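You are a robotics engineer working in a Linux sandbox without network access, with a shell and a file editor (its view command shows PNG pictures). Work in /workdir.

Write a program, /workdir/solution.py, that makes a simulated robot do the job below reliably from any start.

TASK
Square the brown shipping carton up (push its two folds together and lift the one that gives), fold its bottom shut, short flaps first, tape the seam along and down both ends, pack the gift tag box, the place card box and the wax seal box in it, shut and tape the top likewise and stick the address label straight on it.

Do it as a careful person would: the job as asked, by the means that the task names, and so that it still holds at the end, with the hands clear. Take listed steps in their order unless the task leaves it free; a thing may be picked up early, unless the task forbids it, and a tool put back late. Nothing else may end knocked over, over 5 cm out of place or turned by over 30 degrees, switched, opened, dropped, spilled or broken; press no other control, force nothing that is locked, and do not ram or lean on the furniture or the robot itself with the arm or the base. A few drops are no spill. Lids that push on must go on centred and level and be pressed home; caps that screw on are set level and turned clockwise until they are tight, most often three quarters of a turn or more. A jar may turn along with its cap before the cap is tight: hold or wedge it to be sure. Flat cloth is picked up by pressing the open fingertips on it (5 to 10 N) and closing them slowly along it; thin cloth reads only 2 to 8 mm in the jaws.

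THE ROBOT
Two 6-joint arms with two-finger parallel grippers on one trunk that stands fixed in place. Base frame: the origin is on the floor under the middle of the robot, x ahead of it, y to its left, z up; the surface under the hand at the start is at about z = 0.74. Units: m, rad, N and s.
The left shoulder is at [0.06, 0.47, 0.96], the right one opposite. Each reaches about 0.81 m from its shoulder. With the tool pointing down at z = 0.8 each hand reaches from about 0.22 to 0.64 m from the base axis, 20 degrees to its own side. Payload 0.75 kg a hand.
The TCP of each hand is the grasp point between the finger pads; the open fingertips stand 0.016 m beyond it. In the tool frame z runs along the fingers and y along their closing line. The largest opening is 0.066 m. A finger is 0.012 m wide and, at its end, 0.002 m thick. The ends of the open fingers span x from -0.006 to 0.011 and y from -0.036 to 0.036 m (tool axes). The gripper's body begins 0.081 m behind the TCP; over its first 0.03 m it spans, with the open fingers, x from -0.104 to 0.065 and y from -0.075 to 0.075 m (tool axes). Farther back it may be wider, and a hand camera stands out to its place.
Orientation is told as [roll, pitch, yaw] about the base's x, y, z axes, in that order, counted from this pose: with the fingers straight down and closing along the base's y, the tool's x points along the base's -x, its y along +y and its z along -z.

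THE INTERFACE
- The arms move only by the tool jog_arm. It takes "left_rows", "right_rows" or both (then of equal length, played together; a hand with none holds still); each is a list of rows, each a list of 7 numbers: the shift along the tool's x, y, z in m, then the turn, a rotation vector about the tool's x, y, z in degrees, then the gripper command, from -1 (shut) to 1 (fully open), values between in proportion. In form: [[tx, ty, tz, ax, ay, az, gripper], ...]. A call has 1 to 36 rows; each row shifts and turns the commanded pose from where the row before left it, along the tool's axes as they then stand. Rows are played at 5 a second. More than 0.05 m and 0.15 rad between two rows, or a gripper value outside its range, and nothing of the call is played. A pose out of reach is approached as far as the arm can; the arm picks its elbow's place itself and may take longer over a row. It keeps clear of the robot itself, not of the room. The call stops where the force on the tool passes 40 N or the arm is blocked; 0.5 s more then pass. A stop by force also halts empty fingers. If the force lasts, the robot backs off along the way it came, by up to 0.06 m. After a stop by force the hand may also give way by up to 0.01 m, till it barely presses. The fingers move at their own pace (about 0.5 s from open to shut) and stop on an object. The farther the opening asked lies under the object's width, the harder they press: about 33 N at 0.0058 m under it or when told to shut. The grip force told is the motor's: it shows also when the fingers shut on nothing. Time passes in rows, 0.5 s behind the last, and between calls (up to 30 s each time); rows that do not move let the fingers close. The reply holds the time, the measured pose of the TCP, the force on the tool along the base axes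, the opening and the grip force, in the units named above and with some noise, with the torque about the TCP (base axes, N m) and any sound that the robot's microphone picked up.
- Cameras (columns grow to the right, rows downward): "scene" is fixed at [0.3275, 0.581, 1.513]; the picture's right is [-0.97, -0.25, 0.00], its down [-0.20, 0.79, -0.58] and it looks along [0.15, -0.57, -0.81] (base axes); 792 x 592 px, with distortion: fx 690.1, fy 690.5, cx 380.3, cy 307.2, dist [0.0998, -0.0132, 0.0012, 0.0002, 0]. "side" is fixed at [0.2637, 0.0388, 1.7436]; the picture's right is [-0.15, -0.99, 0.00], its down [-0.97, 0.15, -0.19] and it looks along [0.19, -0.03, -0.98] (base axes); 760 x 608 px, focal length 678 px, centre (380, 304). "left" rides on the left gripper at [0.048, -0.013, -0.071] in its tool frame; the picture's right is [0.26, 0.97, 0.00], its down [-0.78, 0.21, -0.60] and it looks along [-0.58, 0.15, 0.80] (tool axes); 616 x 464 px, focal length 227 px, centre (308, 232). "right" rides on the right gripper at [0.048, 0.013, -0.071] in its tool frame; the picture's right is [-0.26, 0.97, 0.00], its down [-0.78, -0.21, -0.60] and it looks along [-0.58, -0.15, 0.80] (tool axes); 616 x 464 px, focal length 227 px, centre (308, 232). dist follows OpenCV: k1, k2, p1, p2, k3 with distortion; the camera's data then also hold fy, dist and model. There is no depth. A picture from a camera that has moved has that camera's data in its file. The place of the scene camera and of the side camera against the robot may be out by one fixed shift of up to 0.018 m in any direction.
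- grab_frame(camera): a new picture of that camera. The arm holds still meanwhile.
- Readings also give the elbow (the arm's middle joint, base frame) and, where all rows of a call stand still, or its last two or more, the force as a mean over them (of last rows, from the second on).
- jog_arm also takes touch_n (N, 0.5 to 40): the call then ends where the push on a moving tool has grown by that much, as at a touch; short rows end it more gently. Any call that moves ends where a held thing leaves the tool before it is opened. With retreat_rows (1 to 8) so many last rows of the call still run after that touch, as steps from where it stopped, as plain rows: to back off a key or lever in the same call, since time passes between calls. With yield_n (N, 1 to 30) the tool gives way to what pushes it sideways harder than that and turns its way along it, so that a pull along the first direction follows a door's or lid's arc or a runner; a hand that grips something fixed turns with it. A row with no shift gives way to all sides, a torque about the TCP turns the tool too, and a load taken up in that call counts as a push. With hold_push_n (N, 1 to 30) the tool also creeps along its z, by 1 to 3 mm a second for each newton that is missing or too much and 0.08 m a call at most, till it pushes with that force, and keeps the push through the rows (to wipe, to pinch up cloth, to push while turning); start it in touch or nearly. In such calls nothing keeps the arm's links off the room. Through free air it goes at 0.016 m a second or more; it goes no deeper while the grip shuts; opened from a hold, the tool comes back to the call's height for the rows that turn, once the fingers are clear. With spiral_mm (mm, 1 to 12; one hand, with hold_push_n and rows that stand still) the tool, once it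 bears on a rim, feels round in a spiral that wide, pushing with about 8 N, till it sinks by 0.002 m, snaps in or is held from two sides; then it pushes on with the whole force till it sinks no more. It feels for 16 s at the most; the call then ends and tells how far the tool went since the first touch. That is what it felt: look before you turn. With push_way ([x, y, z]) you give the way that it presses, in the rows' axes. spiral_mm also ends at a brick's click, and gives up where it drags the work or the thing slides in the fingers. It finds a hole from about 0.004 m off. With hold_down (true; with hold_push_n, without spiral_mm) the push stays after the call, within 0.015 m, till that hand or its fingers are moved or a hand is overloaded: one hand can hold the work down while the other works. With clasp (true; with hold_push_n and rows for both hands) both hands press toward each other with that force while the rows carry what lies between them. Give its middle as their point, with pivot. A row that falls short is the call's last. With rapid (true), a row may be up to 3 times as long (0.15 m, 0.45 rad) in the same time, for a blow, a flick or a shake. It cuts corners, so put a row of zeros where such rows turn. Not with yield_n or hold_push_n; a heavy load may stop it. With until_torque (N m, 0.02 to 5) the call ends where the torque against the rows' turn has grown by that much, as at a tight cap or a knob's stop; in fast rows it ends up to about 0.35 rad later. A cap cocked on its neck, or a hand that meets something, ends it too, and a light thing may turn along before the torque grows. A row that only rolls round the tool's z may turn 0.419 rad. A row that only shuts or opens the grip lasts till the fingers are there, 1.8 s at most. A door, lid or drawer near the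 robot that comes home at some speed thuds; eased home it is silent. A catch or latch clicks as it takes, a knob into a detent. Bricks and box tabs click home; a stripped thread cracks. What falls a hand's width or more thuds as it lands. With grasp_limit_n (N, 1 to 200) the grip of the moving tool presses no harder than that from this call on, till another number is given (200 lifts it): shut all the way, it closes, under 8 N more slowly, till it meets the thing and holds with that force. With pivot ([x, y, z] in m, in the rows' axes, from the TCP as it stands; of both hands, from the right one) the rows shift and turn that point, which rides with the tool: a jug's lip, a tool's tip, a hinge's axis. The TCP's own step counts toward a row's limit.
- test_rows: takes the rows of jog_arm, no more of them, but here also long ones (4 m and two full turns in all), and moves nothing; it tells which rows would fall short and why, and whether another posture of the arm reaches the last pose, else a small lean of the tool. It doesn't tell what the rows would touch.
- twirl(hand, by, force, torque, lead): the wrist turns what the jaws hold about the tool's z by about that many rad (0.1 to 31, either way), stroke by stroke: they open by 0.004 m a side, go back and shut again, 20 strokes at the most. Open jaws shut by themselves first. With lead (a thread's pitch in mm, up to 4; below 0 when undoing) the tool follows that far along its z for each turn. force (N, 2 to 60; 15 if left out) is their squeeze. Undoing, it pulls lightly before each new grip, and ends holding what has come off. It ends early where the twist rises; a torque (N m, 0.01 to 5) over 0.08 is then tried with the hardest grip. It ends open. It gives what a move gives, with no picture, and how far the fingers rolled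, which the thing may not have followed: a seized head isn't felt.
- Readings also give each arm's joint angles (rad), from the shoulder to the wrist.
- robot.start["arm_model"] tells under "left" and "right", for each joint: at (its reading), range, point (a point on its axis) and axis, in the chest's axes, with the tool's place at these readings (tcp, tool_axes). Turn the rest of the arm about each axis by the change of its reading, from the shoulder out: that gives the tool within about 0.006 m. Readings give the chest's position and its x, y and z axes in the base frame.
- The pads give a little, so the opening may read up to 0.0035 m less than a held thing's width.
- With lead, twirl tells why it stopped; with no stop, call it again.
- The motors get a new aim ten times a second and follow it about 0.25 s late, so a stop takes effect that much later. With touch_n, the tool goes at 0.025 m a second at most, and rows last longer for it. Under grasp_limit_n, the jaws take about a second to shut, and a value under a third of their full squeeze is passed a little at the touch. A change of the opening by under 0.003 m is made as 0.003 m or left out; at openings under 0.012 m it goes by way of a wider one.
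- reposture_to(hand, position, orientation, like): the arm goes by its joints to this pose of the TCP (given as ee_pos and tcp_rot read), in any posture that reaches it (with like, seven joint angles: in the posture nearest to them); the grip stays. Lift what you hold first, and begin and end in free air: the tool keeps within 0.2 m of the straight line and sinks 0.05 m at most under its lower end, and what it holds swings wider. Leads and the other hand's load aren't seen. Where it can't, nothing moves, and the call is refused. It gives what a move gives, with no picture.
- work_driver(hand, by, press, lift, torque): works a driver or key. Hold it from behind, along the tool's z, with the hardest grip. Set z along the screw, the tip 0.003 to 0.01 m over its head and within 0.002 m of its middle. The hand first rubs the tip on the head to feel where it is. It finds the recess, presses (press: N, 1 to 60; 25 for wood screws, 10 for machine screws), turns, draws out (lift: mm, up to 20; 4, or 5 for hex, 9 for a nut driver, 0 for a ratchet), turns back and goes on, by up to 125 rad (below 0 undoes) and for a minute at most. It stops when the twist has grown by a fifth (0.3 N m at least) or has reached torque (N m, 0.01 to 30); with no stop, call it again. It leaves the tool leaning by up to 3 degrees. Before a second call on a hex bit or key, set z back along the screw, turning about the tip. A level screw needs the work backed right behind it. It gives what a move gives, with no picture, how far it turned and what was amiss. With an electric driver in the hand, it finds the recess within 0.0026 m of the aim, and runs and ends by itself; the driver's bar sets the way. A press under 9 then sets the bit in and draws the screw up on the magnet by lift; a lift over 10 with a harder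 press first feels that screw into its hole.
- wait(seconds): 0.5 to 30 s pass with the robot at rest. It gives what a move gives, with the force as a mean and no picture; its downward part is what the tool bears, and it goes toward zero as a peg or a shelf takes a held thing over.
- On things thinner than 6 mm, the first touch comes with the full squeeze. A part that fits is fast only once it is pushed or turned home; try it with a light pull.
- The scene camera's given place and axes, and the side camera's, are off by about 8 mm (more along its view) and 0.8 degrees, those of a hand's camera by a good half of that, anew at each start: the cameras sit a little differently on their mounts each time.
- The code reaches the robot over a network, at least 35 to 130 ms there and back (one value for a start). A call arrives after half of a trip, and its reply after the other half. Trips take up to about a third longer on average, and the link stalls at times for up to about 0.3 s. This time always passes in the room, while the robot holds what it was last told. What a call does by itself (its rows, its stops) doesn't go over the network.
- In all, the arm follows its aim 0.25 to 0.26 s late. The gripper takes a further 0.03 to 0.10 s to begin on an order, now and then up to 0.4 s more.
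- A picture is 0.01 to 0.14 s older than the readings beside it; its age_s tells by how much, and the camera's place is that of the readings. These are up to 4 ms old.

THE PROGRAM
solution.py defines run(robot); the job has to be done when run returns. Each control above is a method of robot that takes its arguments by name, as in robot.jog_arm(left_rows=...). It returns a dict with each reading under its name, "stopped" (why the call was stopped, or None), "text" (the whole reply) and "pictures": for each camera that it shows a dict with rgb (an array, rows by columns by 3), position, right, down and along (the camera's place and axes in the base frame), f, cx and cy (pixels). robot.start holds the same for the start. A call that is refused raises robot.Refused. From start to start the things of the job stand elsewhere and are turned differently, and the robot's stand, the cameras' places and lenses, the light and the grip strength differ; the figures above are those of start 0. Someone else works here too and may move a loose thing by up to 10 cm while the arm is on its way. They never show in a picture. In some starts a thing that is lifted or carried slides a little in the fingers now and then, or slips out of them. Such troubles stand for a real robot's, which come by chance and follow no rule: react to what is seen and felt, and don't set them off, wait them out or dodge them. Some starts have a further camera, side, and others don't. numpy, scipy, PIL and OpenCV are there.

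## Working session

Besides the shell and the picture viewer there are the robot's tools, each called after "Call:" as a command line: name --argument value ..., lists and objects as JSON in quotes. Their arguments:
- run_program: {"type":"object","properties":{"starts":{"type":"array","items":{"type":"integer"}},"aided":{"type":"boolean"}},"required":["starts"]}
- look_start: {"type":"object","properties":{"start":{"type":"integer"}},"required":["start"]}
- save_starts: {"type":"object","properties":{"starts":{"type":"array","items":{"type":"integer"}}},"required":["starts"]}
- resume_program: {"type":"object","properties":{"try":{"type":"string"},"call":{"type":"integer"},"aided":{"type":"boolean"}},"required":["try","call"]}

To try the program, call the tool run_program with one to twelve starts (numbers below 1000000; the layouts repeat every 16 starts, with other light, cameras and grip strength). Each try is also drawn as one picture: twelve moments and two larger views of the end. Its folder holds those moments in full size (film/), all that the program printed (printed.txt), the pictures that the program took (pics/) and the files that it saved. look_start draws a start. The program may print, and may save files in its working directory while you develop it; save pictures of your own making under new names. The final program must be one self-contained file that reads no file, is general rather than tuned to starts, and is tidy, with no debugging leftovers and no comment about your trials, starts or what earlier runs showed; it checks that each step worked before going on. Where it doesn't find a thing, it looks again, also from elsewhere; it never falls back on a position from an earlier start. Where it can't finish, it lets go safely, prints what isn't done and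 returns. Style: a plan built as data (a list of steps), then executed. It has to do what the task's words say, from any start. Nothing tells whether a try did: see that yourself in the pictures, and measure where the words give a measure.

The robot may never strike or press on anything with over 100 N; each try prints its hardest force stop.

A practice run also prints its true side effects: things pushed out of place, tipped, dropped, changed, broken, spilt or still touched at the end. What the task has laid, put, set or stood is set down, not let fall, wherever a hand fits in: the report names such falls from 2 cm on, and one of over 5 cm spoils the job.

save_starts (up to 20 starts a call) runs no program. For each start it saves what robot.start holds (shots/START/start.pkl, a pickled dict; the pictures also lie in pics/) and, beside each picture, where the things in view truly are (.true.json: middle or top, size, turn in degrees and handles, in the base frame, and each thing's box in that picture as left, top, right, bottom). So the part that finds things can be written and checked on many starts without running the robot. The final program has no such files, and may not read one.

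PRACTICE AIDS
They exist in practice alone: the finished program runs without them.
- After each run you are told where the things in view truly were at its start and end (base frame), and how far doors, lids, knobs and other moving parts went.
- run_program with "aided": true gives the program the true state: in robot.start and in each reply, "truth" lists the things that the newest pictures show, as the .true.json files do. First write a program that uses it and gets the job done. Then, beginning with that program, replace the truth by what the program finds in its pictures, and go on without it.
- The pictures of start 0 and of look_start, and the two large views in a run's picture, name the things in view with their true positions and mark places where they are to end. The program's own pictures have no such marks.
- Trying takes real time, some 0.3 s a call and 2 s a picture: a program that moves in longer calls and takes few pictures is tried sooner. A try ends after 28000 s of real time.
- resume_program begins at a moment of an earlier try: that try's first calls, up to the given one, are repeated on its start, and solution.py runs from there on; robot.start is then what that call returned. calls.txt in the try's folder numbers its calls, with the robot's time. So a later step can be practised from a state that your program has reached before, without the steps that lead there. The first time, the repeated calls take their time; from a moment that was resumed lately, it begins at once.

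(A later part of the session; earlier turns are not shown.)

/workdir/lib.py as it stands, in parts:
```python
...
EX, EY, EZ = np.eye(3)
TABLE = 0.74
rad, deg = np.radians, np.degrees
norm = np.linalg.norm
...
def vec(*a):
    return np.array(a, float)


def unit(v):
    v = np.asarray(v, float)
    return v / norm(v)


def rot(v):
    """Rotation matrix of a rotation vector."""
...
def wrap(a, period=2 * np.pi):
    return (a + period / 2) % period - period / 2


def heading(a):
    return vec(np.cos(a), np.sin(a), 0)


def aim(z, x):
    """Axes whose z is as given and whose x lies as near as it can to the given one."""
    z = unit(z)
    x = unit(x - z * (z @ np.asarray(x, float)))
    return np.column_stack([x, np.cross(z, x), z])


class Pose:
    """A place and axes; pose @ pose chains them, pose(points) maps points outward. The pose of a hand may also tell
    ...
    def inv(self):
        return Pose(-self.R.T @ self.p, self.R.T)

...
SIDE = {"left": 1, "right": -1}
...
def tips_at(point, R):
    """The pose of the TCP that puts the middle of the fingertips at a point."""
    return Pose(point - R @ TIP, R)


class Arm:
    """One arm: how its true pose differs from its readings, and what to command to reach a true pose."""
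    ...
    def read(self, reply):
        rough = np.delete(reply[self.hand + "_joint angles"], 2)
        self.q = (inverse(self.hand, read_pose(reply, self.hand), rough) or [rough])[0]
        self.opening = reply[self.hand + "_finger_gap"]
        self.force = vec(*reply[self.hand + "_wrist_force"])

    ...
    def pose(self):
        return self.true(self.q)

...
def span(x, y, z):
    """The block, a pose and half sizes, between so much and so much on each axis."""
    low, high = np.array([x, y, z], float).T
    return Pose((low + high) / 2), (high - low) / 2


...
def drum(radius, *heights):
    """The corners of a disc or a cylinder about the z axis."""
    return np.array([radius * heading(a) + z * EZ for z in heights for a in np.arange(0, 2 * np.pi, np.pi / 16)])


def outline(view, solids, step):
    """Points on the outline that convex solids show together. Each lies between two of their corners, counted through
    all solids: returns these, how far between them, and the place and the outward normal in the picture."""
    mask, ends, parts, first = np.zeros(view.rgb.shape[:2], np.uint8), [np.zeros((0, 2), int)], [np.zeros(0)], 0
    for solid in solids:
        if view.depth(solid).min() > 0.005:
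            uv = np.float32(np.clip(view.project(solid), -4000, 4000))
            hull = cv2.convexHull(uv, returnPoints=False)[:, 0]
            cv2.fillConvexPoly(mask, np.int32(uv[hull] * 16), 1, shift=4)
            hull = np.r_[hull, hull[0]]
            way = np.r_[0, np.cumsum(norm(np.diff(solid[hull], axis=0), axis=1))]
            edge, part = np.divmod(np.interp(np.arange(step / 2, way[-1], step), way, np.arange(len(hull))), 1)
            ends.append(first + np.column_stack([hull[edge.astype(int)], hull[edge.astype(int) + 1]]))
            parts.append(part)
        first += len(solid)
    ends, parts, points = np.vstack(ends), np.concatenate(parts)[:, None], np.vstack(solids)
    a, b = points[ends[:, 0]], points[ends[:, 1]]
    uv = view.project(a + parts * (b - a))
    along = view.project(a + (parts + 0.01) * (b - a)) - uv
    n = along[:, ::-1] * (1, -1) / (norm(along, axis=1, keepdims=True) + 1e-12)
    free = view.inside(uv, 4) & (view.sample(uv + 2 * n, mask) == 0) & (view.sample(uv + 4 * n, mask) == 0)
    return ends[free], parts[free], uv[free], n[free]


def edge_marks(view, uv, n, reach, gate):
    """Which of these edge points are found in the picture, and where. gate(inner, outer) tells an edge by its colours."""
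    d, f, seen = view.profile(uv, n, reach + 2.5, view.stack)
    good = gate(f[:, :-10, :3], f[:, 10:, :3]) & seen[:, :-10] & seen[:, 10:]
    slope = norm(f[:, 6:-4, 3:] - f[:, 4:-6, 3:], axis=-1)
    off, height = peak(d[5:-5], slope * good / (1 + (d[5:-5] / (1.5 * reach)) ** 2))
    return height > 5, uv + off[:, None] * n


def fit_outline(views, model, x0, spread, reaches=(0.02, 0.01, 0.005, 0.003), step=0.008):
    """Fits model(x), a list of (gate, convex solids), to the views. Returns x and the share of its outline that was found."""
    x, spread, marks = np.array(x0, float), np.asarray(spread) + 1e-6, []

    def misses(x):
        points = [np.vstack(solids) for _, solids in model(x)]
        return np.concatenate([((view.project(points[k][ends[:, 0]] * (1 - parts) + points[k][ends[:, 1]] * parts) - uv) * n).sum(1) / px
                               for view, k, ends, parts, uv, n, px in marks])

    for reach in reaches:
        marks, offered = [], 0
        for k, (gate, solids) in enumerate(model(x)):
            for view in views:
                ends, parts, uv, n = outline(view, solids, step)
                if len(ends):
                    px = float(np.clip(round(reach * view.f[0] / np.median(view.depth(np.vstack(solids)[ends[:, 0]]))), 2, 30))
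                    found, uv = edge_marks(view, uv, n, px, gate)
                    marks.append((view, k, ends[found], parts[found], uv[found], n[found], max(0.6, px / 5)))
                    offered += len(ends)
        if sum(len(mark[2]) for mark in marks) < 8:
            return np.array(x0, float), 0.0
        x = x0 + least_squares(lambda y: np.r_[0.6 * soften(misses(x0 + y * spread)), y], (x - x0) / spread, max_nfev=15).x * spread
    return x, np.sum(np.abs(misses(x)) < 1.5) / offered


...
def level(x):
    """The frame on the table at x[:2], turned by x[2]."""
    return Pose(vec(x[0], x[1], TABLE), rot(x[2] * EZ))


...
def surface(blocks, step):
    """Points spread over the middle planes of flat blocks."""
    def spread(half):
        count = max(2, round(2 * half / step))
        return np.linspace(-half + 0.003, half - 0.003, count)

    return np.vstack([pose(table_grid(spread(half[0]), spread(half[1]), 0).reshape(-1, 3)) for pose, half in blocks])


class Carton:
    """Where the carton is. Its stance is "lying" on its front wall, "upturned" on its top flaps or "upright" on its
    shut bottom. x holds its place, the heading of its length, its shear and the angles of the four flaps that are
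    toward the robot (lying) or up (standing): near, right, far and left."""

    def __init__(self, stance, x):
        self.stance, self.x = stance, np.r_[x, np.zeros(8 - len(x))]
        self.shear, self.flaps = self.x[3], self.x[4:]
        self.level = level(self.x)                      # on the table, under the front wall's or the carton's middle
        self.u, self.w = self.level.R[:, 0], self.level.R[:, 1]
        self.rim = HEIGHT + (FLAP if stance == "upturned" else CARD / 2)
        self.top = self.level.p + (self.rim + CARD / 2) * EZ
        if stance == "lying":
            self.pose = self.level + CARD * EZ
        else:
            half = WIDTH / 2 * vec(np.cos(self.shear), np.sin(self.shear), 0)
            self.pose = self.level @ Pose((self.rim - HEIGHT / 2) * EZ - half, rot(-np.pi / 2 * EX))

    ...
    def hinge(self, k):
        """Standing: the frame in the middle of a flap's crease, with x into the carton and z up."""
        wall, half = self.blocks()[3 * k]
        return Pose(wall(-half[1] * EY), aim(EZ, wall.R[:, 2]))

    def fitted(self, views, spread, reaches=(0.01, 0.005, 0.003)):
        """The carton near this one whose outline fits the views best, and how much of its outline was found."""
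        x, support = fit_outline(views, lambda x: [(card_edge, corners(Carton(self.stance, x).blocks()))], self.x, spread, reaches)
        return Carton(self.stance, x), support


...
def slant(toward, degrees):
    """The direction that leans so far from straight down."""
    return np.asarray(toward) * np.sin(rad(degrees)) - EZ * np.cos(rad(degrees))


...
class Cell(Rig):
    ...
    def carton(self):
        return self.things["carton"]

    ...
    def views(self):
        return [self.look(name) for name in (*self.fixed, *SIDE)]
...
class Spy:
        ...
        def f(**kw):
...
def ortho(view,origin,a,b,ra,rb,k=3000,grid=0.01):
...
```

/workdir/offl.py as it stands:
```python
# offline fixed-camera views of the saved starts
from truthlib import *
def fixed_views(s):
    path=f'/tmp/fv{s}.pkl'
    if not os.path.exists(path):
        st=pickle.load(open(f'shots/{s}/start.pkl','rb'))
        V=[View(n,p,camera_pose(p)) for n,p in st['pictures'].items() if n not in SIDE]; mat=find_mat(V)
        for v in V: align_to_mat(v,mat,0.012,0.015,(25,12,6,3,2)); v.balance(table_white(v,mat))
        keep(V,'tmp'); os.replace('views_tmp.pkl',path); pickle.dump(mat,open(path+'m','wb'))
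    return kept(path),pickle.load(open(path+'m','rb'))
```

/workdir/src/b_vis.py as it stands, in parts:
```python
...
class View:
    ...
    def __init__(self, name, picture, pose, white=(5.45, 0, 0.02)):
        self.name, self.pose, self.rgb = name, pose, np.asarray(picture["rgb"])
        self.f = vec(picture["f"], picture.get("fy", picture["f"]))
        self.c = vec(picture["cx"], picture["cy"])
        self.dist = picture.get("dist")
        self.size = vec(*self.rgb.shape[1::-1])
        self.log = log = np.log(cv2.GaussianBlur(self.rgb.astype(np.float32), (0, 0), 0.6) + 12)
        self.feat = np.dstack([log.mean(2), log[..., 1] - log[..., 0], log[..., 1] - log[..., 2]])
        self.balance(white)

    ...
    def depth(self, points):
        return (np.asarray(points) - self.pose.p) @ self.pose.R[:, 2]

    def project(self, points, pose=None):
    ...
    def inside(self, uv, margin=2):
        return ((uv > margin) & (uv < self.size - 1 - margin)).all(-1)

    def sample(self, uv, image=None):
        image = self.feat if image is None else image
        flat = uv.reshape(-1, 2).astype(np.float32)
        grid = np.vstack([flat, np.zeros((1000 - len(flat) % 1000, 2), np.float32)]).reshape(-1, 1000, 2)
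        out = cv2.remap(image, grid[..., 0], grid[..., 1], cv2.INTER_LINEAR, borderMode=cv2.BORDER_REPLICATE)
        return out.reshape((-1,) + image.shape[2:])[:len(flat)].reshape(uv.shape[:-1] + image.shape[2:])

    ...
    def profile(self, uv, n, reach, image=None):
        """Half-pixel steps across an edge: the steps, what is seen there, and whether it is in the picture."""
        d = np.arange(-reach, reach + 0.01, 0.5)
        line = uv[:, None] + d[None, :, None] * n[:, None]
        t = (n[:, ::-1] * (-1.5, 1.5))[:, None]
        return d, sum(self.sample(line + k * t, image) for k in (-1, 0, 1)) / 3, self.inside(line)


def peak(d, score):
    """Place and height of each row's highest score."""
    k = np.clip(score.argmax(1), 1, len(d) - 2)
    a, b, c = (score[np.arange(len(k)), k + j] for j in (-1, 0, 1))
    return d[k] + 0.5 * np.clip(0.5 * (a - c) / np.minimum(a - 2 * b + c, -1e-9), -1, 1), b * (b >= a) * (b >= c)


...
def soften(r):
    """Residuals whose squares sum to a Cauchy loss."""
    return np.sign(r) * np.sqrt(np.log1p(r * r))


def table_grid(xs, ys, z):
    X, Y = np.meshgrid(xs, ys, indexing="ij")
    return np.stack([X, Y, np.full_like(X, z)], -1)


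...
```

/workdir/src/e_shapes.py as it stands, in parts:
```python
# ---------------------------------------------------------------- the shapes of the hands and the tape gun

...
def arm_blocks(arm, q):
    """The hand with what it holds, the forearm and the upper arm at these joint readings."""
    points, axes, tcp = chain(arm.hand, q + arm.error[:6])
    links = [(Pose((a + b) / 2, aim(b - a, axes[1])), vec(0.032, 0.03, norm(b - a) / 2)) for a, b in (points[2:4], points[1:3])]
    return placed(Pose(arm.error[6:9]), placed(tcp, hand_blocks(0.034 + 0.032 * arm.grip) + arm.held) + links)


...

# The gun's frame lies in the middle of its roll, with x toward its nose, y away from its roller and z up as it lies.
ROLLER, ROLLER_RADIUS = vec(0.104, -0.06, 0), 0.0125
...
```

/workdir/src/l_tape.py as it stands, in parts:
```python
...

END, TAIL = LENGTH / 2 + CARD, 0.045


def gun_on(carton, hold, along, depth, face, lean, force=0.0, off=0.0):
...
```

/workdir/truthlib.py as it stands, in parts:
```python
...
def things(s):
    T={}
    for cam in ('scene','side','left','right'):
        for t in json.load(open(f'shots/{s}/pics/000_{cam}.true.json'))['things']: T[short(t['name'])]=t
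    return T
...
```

```bash
cd /workdir && python3 - <<'E'
from offl import *
ims=[]
for s in range(16):
    T=things(s); print(s,[k for k in T if k[0]!='C' and 'box' not in k and 'label' not in k],end='; ')
    V,mat=fixed_views(s); f=T.get('label_feeder'); c=vec(*f['centre'])+vec(0.08,0.03,0) if f else vec(0.5,0.35,0.77)
    im=ortho(V[1],c,-EY,EX,(-0.22,0.22),(-0.2,0.2),k=600,grid=0); cv2.putText(im,str(s),(4,20),0,0.7,(0,0,255),2); ims.append(im[:240,:264])
cv2.imwrite('v/a.png',np.vstack([np.hstack(ims[i:i+8]) for i in (0,8)]))
E
```

```text
0 ['order_board']; 1 ['order_board']; 2 ['order_board']; 3 []; 4 []; 5 ['order_board']; 6 []; 7 []; 8 ['order_board', 'red_tape_gun']; 9 ['order_board']; 10 ['order_board']; 11 []; 12 []; 13 ['order_board']; 14 ['order_board']; 15 ['red_tape_gun']; 
```

View /workdir/v/a.png

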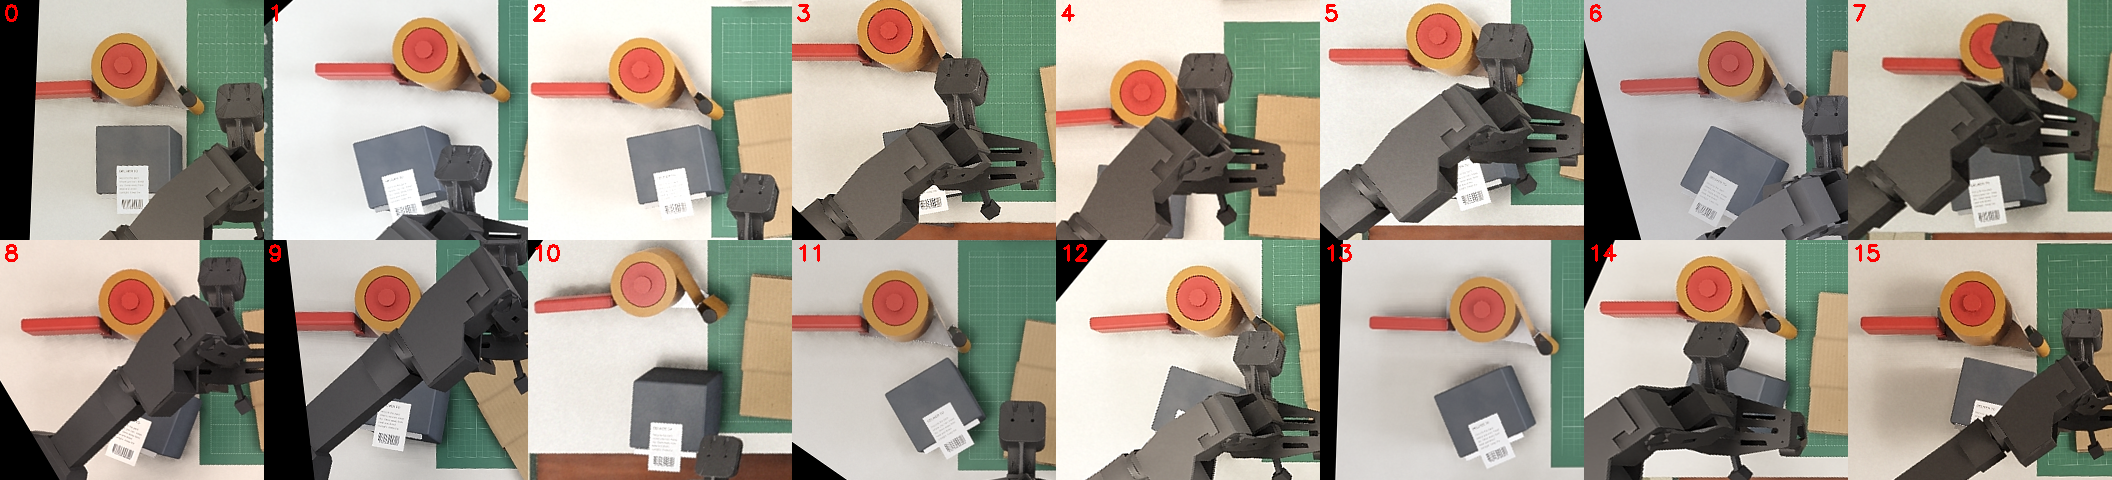

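```bash
cd /workdir && mkdir -p bak && cp -r src bak/src_067 && python3 - <<'E'
import re
p='src/b_vis.py'; s=open(p).read()
s=s.replace('''        self.log = log = np.log(''','''        self.hidden = np.zeros(self.rgb.shape[:2], np.uint8)
        self.log = log = np.log(''')
s=s.replace('''    def sample(self, uv, image=None):''','''    def cover(self, solid, mask):
        """Paints a convex solid's shadow into a mask, and returns which of its corners go round it."""
        uv = np.float32(np.clip(self.project(solid), -4000, 4000))
        hull = cv2.convexHull(uv, returnPoints=False)[:, 0]
        cv2.fillConvexPoly(mask, np.int32(uv[hull] * 16), 1, shift=4)
        return hull

    def hide(self, solids):
        for solid in solids:
            if self.depth(solid).min() > -0.005:
                self.cover(solid, self.hidden)

    def sample(self, uv, image=None):''')
open(p,'w').write(s)
E
cat > src/d_models.py <<'E'
# ---------------------------------------------------------------- colours

def is_card(f):
    return (f[..., 1] < -0.05) & (f[..., 1] > -0.33) & (f[..., 2] > 0.08) & (f[..., 2] - f[..., 1] > 0.2)


def is_tape(f):
    return (f[..., 2] > 0.42) & (f[..., 1] < -0.12) & (f[..., 2] > -1.25 * f[..., 1])


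def is_carton(f):
    return is_card(f) | is_tape(f)


def is_red(f):
    return (f[..., 1] < -0.33) & (f[..., 2] < -0.4 * f[..., 1]) & (f[..., 2] > -0.08)


def is_amber(f):
    return (f[..., 1] < -0.15) & (f[..., 2] > 0.28) & (f[..., 2] > -1.1 * f[..., 1])


def is_dark(f):
    return (f[..., 0] < -0.45) & (np.abs(f[..., 1]) < 0.13) & (f[..., 2] < 0.08) & (f[..., 2] > -0.3)


def is_white(f):
    return (f[..., 0] > -0.3) & (np.abs(f[..., 1]) < 0.1) & (np.abs(f[..., 2]) < 0.12)


def tint(f, hue):
    """How strongly a colour shows that hue: about 1 on it, 0 on grey and on other hues."""
    along, across = f[..., 1:] @ hue / (hue @ hue), f[..., 1:] @ (hue[::-1] * (1, -1)) / (hue @ hue)
    return np.maximum(0, along - 2 * np.maximum(0, np.abs(across) - 0.12 * along))


def red_edge(inner, outer):
    return is_red(inner) & ~is_red(outer)


def amber_edge(inner, outer):
    return is_amber(inner) & (outer[..., 2] - outer[..., 1] < 0.6 * (inner[..., 2] - inner[..., 1]))


def card_edge(inner, outer):
    return is_carton(inner) & ((outer[..., 2] - outer[..., 1] < 0.16) | ((outer[..., 1] < -0.36) & ~is_tape(outer)))


def dark_edge(inner, outer):
    return is_dark(inner) & ((outer[..., 0] - inner[..., 0] > 0.4) | (np.abs(outer[..., 1]) > 0.2))


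def white_edge(inner, outer):
    return is_white(inner) & ((inner[..., 0] - outer[..., 0] > 0.35) | (norm(outer[..., 1:] - inner[..., 1:], axis=-1) > 0.15))


# ---------------------------------------------------------------- fitting models to pictures

CORNERS = np.array([[x, y, z] for x in (-1, 1) for y in (-1, 1) for z in (-1, 1)], float)
NEAR, WIDE = (0.01, 0.005, 0.003), (0.02, 0.01, 0.005, 0.003)       # how far edges are sought, round by round


def span(x, y, z):
    """The block, a pose and half sizes, between so much and so much on each axis."""
    low, high = np.array([x, y, z], float).T
    return Pose((low + high) / 2), (high - low) / 2


def placed(pose, blocks):
    return [(pose @ p, half) for p, half in blocks]


def corners(blocks):
    return [pose(CORNERS * half) for pose, half in blocks]


def surface(blocks, step):
    """Points spread over the middle planes of flat blocks."""
    def spread(half):
        return np.linspace(-half + 0.003, half - 0.003, max(2, round(2 * half / step)))

    return np.vstack([pose(table_grid(spread(half[0]), spread(half[1]), 0).reshape(-1, 3)) for pose, half in blocks])


def drum(radius, *heights):
    """The corners of a disc or a cylinder about the z axis."""
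    return np.array([radius * heading(a) + z * EZ for z in heights for a in np.arange(0, 2 * np.pi, np.pi / 16)])


def level(x):
    """The frame on the table at x[:2], turned by x[2]."""
    return Pose(vec(x[0], x[1], TABLE), rot(x[2] * EZ))


def outline(view, solids, step):
    """Points on the outline that convex solids show together. Each lies between two of their corners, counted through
    all solids: returns these, how far between them, and the place and the outward normal in the picture."""
    mask, ends, parts, first = view.hidden.copy(), [np.zeros((0, 2), int)], [np.zeros(0)], 0
    for solid in solids:
        if view.depth(solid).min() > 0.005:
            hull = view.cover(solid, mask)
            hull = np.r_[hull, hull[0]]
            way = np.r_[0, np.cumsum(norm(np.diff(solid[hull], axis=0), axis=1))]
            edge, part = np.divmod(np.interp(np.arange(step / 2, way[-1], step), way, np.arange(len(hull))), 1)
            ends.append(first + np.column_stack([hull[edge.astype(int)], hull[edge.astype(int) + 1]]))
            parts.append(part)
        first += len(solid)
    ends, parts, points = np.vstack(ends), np.concatenate(parts)[:, None], np.vstack(solids)
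    a, b = points[ends[:, 0]], points[ends[:, 1]]
    uv = view.project(a + parts * (b - a))
    along = view.project(a + (parts + 0.01) * (b - a)) - uv
    n = along[:, ::-1] * (1, -1) / (norm(along, axis=1, keepdims=True) + 1e-12)
    free = view.inside(uv, 4) & (view.sample(uv + 2 * n, mask) + view.sample(uv + 4 * n, mask) + view.sample(uv - 3 * n, view.hidden) == 0)
    return ends[free], parts[free], uv[free], n[free]


def edge_marks(view, uv, n, reach, gate):
    """Which of these edge points are found in the picture, and where. gate(inner, outer) tells an edge by its colours."""
    d, f, seen = view.profile(uv, n, reach + 2.5, view.stack)
    seen &= view.sample(uv[:, None] + d[None, :, None] * n[:, None], view.hidden) == 0
    good = gate(f[:, :-10, :3], f[:, 10:, :3]) & seen[:, :-10] & seen[:, 10:]
    slope = norm(f[:, 6:-4, 3:] - f[:, 4:-6, 3:], axis=-1)
    off, height = peak(d[5:-5], slope * good / (1 + (d[5:-5] / (1.5 * reach)) ** 2))
    return height > 4, uv + off[:, None] * n


def fit_outline(views, model, x0, spread, reaches, step):
    """Fits model(x), a list of (gate, convex solids), to the views. Returns x and the share of its outline that was found."""
    x, spread, marks = np.array(x0, float), np.asarray(spread) + 1e-6, []

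    def misses(x):
        points = [np.vstack(solids) for _, solids in model(x)]
        return np.concatenate([((view.project(points[k][ends[:, 0]] * (1 - parts) + points[k][ends[:, 1]] * parts) - uv) * n).sum(1) / px
                               for view, k, ends, parts, uv, n, px in marks])

    for reach in reaches:
        marks, offered = [], 8
        for k, (gate, solids) in enumerate(model(x)):
            for view in views:
                ends, parts, uv, n = outline(view, solids, step)
                if len(ends):
                    px = float(np.clip(round(reach * view.f[0] / np.median(view.depth(np.vstack(solids)[ends[:, 0]]))), 2, 30))
                    found, uv = edge_marks(view, uv, n, px, gate)
                    marks.append((view, k, ends[found], parts[found], uv[found], n[found], max(0.6, px / 5)))
                    offered += len(ends)
        if sum(len(mark[2]) for mark in marks) < 8:
            return np.array(x0, float), 0.0
        x = x0 + least_squares(lambda y: np.r_[0.6 * soften(misses(x0 + y * spread)), y], (x - x0) / spread, max_nfev=15).x * spread
    return x, np.sum(np.abs(misses(x)) < 1.5) / offered


def agreement(views, test, points):
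    """For each point, the mean over the views of: 1 where its colour passes the test, 0 where it is unseen, else -1."""
    total = 0
    for view in views:
        if test not in view.maps:
            view.maps[test] = cv2.GaussianBlur(np.float32((2 * test(view.stack[..., :3]) - 1) * (view.hidden == 0)), (0, 0), 1.5)
        uv = view.project(points)
        total = total + view.sample(uv, view.maps[test]) * view.inside(uv) * (view.depth(points) > 0.02)
    return total / len(views)


def search(views, patches, places, yaws):
    """For each yaw, the score and the place and yaw near it at which patches, [(colour test, points)], fall best on their colours."""
    def best(places, yaw):
        scores = np.mean([np.maximum(-0.3, agreement(views, test, places[:, None] + points @ rot(yaw * EZ).T)).mean(1)
                          for test, points in patches], 0)
        return scores.max(), np.r_[places[scores.argmax(), :2], yaw]

    for score, x in sorted((best(places, yaw) for yaw in yaws), key=lambda found: -found[0])[:4]:
        for size in (1, 0.5, 0.25):
            shifts = np.arange(-2, 3) * 0.008 * size
            near = table_grid(x[0] + shifts, x[1] + shifts, TABLE).reshape(-1, 3)
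            score, x = max((best(near, x[2] + k * rad(6) * size) for k in (0, -1, 1)), key=lambda found: found[0])
        yield score, x


def find(views, guesses, places, yaws):
    """Looks for a thing, in any of the guessed states, at these places and yaws. Returns the best fit and its support."""
    found = [(score, guess.at(x)) for guess in guesses for score, x in search(views, guess.patches(), places, yaws)]
    return max((thing.fitted(views, WIDE) for _, thing in sorted(found, key=lambda f: -f[0])[:4]), key=lambda fit: fit[1])


# ---------------------------------------------------------------- the carton

LENGTH, WIDTH, HEIGHT, CARD, FLAP = 0.21, 0.15, 0.091, 0.0035, 0.076
SQUARE = np.pi / 2


def carton_blocks(pose, shear, flaps):
    """The carton's walls and flaps. Its frame lies in the middle of the first wall's inner face: x toward the second
    wall, y along the creases, z into the carton. shear is 90 degrees when square; flaps[end][wall] is 0 for a flap in
    line with its wall and 90 degrees for a shut one."""
    side = WIDTH * vec(np.cos(shear), 0, np.sin(shear))
    creases = [-LENGTH / 2 * EX, LENGTH / 2 * EX, LENGTH / 2 * EX + side, -LENGTH / 2 * EX + side]
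    blocks = []
    for k in range(4):
        a, b = creases[k], creases[(k + 1) % 4]
        x = unit(b - a)
        z = vec(-x[2], 0, x[0])
        wall = pose @ Pose((a + b) / 2 - CARD / 2 * z, np.column_stack([x, EY, z]))
        wide, high = (LENGTH / 2, HEIGHT / 2) if k % 2 == 0 else (WIDTH / 2, HEIGHT / 2 - 0.004)
        blocks.append((wall, vec(wide, high, CARD / 2)))
        for end, sign in enumerate((-1, 1)):
            flap = wall @ Pose(sign * high * EY, rot(sign * flaps[end][k] * EX)) @ Pose(sign * FLAP / 2 * EY)
            blocks.append((flap, vec(wide - (0.002 if k % 2 == 0 else 0.005), FLAP / 2, CARD / 2)))
    return blocks


class Carton:
    """Where and how the carton is. It is "lying" on a long wall, "upturned" on its top flaps, "tipped" on a long wall
    with its bottom shut, or "upright". x holds its place, the heading of its length, its shear and the angles of the four
    flaps that are toward the robot or up: lower or near, right, upper or far, and left."""

    def __init__(self, stance, x):
        self.stance, self.x = stance, np.r_[x, np.zeros(8 - len(x))]
        self.shear, self.flaps = self.x[3], self.x[4:]
        self.level = level(self.x)                      # on the table, under the lower wall's or the carton's middle
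        self.u, self.w = self.level.R[:, 0], self.level.R[:, 1]
        rim = HEIGHT + (FLAP if stance == "upturned" else CARD / 2)
        self.top = self.level.p + (rim + CARD / 2) * EZ
        if stance in ("lying", "tipped"):
            self.pose = self.level + CARD * EZ
        else:
            half = WIDTH / 2 * vec(np.cos(self.shear), np.sin(self.shear), 0)
            self.pose = self.level @ Pose((rim - HEIGHT / 2) * EZ - half, rot(-SQUARE * EX))

    def at(self, x):
        return Carton(self.stance, np.r_[x[:3], self.x[3:]])

    def sheared(self, degrees):
        return Carton(self.stance, np.r_[self.x[:3], rad(degrees), self.flaps])

    def folded(self, *degrees):
        return Carton(self.stance, np.r_[self.x[:4], rad(degrees)])

    def blocks(self):
        return carton_blocks(self.pose, self.shear, [self.flaps, [SQUARE * (self.stance in ("tipped", "upright"))] * 4])

    def patches(self):
        return [(is_carton, self.level.inv()(surface(self.blocks(), 0.06)))]

    def hinge(self, k):
        """Standing: the frame in the middle of a flap's crease, with x into the carton and z up."""
        wall, half = self.blocks()[3 * k]
        return Pose(wall(-half[1] * EY), aim(EZ, wall.R[:, 2]))

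    def fitted(self, views, reaches=NEAR):
        """The carton near this one whose outline fits the views best, and how much of its outline was found."""
        loose = np.where(self.flaps > rad(80), 0.01, np.where(self.flaps > rad(20), 0.2, 0.06))
        x, support = fit_outline(views, lambda x: [(card_edge, corners(Carton(self.stance, x).blocks()))], self.x,
                                 np.r_[0.01, 0.01, 0.1, 0.1 if self.shear > rad(8) else 0.02, loose], reaches, 0.008)
        return Carton(self.stance, x), support


# ---------------------------------------------------------------- the other things

class Kind:
    """A rigid thing's parts with the gates of their edges, its patches of colour, its blocks and how high its frame lies."""

    def __init__(self, parts, patches, blocks, height, loose=0.001):
        self.parts, self.patches, self.blocks, self.height, self.loose = parts, patches, blocks, height, loose


def box_kind(size, hue):
    def is_tinted(f):
        return tint(f, vec(*hue)) > 0.4

    def tinted_edge(inner, outer):
        return tint(inner, vec(*hue)) > 0.2 + 1.5 * tint(outer, vec(*hue))

    block = (Pose(), vec(*size) / 2)
    filling = np.vstack([surface([(Pose(z * EZ), block[1] - 0.003)], 0.012) for z in (-0.008, 0.008)])
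    return Kind([(tinted_edge, corners([block]))], [(is_tinted, filling)], [block], size[2] / 2 + 0.005, 0.004)


# The gun's frame lies in the middle of its roll, with x toward its nose, y away from its roller and z up as it lies.
ROLLER, ROLLER_RADIUS = vec(0.104, -0.06, 0), 0.0125
HANDLE = span((-0.186, -0.059), (-0.0375, -0.0178), (-0.0135, 0.0135))
GUN = Kind([(red_edge, [drum(0.038, 0.0255)]), (red_edge, corners([HANDLE])), (amber_edge, [drum(0.0538, -0.0255, 0.0255)])],
           [(is_red, drum(0.022, 0.0255)[::4]), (is_red, surface([HANDLE], 0.016))],
           [(Pose(R=rot(rad(a) * EZ)), vec(0.05, 0.021, 0.029)) for a in range(0, 180, 45)]
           + [HANDLE, (Pose((0.025, -0.032, 0), rot(rad(-7.3) * EZ)), vec(0.08, 0.02, 0.029)), (Pose(ROLLER), vec(0.012, 0.012, 0.029))], 0.029)

# The feeder's frame lies on the table, with y from the label's free end toward the feeder's back.
HOUSING, SHEET = span((-0.0595, 0.0595), (-0.049, 0.058), (0, 0.074)), span((-0.025, 0.025), (-0.083, -0.007), (0.0754, 0.0756))
FEEDER = Kind([(dark_edge, corners([HOUSING])), (white_edge, corners([span((-0.025, 0.025), (-0.083, -0.007), (0.0754, 0.0756))]))],
              [(is_dark, np.array([(x, y, 0.074) for x in (-0.042, 0, 0.042) for y in (-0.03, 0.008, 0.04) if x or y > 0])),
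               (is_white, surface([span((-0.018, 0.018), (-0.046, -0.012), (0.0755, 0.0755))], 0.012))], [HOUSING], 0)
BOXES = ("gift tag box", "place card box", "wax seal box")
KINDS = {"tape gun": GUN, "label feeder": FEEDER, "board": Kind([], [], [span((-0.11, 0.11), (-0.11, 0.11), (0, 0.008))], 0),
         "label": Kind([(white_edge, corners([(Pose(), SHEET[1])]))], [], [], 0),
         "gift tag box": box_kind((0.05, 0.085, 0.032), (-0.25, -0.13)), "place card box": box_kind((0.054, 0.1, 0.03), (0.35, -0.41)),
         "wax seal box": box_kind((0.045, 0.06, 0.036), (0.45, 0.5))}


class Thing:
    """A thing of a kind at a pose."""

    def __init__(self, name, pose=Pose()):
        self.name, self.pose = name, pose
        self.x = np.r_[pose.p[:2], np.arctan2(pose.R[1, 0], pose.R[0, 0])]
        self.level = level(self.x)

    def at(self, x):
        return Thing(self.name, level(x) + KINDS[self.name].height * EZ)

    def blocks(self):
        return placed(self.pose, KINDS[self.name].blocks)

    def patches(self):
        return [(test, points + KINDS[self.name].height * EZ) for test, points in KINDS[self.name].patches]

    def fitted(self, views, reaches=NEAR, spread=None):
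        """The thing near this one whose outline fits the views best, and how much of its outline was found."""
        def moved(x):
            return self.pose @ Pose(x[:3], rot(x[3:]))

        kind = KINDS[self.name]
        x, support = fit_outline(views, lambda x: [(gate, [moved(x)(solid) for solid in solids]) for gate, solids in kind.parts],
                                 np.zeros(6), (0.01, 0.01, kind.loose, 0, 0, 0.2) if spread is None else spread, reaches, 0.005)
        return Thing(self.name, moved(x)), support
E
python3 - <<'E'
p='/workdir/src/e_shapes.py'; s=open(p).read()
s=s[:s.index("# The gun's frame")].rstrip()+'\n'
s=s.replace('the shapes of the hands and the tape gun','the shapes of the arms')
open(p,'w').write(s)
p='/workdir/src/l_tape.py'; s=open(p).read()
s=s.replace("END, TAIL = LENGTH / 2 + CARD, 0.045\n","END, TAIL = LENGTH / 2 + CARD, 0.045\nGUN_HOLD = tips_at(vec(-0.072, -0.0276, -0.0155), aim(slant(EX, 42), -EX))\n")
open(p,'w').write(s)
E
./mk; cat > t.py <<'E'
from offl import *
import time
W={}
for s in range(16):
    V,mat=fixed_views(s); T=things(s); st=pickle.load(open(f'shots/{s}/start.pkl','rb'))
    arms=[Arm(h,st) for h in SIDE]
    for v in V: v.hide([c for a in arms for c in corners(arm_blocks(a,a.q))])
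    places=table_grid(np.arange(mat[0]-0.24,mat[0]+0.3,0.02),np.arange(-0.72,0.72,0.02),TABLE).reshape(-1,3)
    out=f'{s:2d}'; t=time.time(); W[s]=dict(mat=mat)
    for name,yaws in (('tape gun',range(0,360,20)),('label feeder',range(-160,-10,20)),*((b,range(0,180,30)) for b in BOXES),('carton',range(-130,-49,20))):
        g=Carton('lying',(0,0,0,rad(2))) if name=='carton' else Thing(name)
        th,sup=find(V,[g],places,rad(yaws)); tr=T.get(name.replace(' ','_')); W[s][name]=th.x
        out+=f' | {name[:4]} {sup:.2f} '+(f"{np.round((th.pose.p-tr['centre'])*1e3).astype(int)} {deg(wrap(th.x[2]-rad(tr['yaw']),np.pi)):.0f}" if tr and name!='carton' else f'{th.x[:2].round(3)} {deg(wrap(th.x[2])):.0f}')
    print(out,f'{time.time()-t:.1f}s')
pickle.dump(W,open('worlds.pkl','wb'))
E
python3 t.py
```

```text
 0 | tape 0.77 [0.583 0.404] -88 | labe 0.66 [  5  16 -37] 0 | gift 0.00 [-208 -369   -3] -73 | plac 0.00 [-257 -511   -3] -73 | wax  0.50 [ 6 14 -1] 4 | cart 0.76 [0.442 0.103] -69 2.0s
 1 | tape 0.66 [0.683 0.45 ] -90 | labe 0.72 [ -7   6 -38] 0 | gift 0.78 [-7  6  2] -0 | plac 0.93 [-8  6  1] -0 | wax  0.78 [-7  5  0] -0 | cart 0.32 [0.554 0.272] -104 2.4s
 2 | tape 0.71 [0.639 0.395] -90 | labe 0.66 [ -1  -1 -37] -1 | gift 0.75 [-1  0  0] -0 | plac 0.00 [-165 -376   -3] -69 | wax  0.79 [ 0 -1 -1] 0 | cart 0.73 [0.494 0.141] -82 2.2s
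 3 | tape 0.77 [0.595 0.406] -90 | labe 0.67 [  5  13 -37] 0 | gift 0.94 [ 5 12  0] -0 | plac 0.75 [ 6 12 -1] -0 | wax  0.91 [ 5 12 -1] 0 | cart 0.78 [0.447 0.056] -81 2.3s
 4 | tape 0.81 [0.54  0.415] -86 | labe 0.80 [0.357 0.425] -95 | gift 0.85 [10  0 -3] -1 | plac 0.00 [-267 -422   -3] 39 | wax  0.00 [-163 -410   -3] 39 | cart 0.77 [0.423 0.146] -94 2.0s
 5 | tape 0.73 [0.555 0.39 ] -90 | labe 0.44 [ 14  -3 -37] 1 | gift 0.64 [15 -1  3] 1 | plac 0.80 [15 -5  0] 0 | wax  0.63 [15 -5 -1] 1 | cart 0.77 [0.426 0.084] -103 2.3s
 6 | tape 0.61 [0.517 0.256] -88 | labe 0.19 [ 211 -645  -37] -24 | gift 0.00 [  48 -294   -3] -39 | plac 0.00 [ 287 -211   -3] -39 | wax  0.43 [-3 -3  0] 89 | cart 0.41 [0.428 0.057] -95 2.0s
 7 | tape 0.74 [0.566 0.351] -91 | labe 0.68 [-15   2 -37] -0 | gift 0.76 [-16   1   0] -1 | plac 0.35 [-28  31   0] 89 | wax  0.65 [-14   1   0] -2 | cart 0.68 [0.443 0.087] -97 2.4s
 8 | tape 0.79 [0.514 0.244] -88 | labe 0.84 [-14   3 -38] -1 | gift 0.91 [-13   2   0] 0 | plac 0.17 [ 6 15 -1] -42 | wax  0.83 [-14   2   0] 0 | cart 0.19 [ 0.383 -0.044] -82 2.1s
 9 | tape 0.90 [0.541 0.279] -90 | labe 0.14 [  27 -701  -37] 86 | gift 0.75 [ 8 16 -1] -1 | plac 0.58 [ 11   9 -13] -2 | wax  0.69 [ 7 15 -1] -1 | cart 0.84 [0.397 0.03 ] -59 2.1s
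10 | tape 0.72 [0.578 0.337] -86 | labe 0.75 [ -4   2 -37] 0 | gift 0.00 [-142 -346   -3] -53 | plac 0.00 [-237 -456   -3] -53 | wax  0.00 [-253 -353   -3] -53 | cart 0.35 [0.464 0.168] -95 1.8s
11 | tape 0.76 [0.639 0.35 ] -90 | labe 0.73 [ -1   6 -36] 0 | gift 0.00 [-220 -463   -3] 16 | plac 0.93 [-1  6  0] -0 | wax  0.00 [-267 -361   -3] 16 | cart 0.20 [0.451 0.063] -100 1.7s
12 | tape 0.76 [0.522 0.38 ] -87 | labe 0.15 [ -14 -773  -37] 43 | gift 0.85 [-9 -1 -1] -0 | plac 0.00 [-145 -341   -3] -25 | wax  0.00 [-179 -440   -3] -25 | cart 0.20 [0.404 0.204] -82 1.8s
13 | tape 0.74 [0.585 0.293] -92 | labe 0.54 [0.414 0.29 ] -66 | gift 0.64 [ 1 -9  1] -0 | plac 0.81 [ 1 -8  1] -0 | wax  0.00 [-252 1010   -3] -62 | cart 0.78 [0.467 0.005] -88 2.1s
14 | tape 0.74 [0.599 0.294] -90 | labe 0.78 [  9   0 -37] 0 | gift 0.00 [-160  839   -3] 23 | plac 0.81 [ 9 -1  0] -0 | wax  0.74 [9 0 0] 0 | cart 0.05 [0.456 0.158] -74 2.0s
15 | tape 0.79 [0.595 0.294] -90 | labe 0.72 [  5   0 -38] 0 | gift 0.94 [6 0 0] 0 | plac 0.53 [-35  60  -8] -90 | wax  0.67 [-9 53 -4] 1 | cart 0.85 [0.487 0.033] -87 2.0s
```

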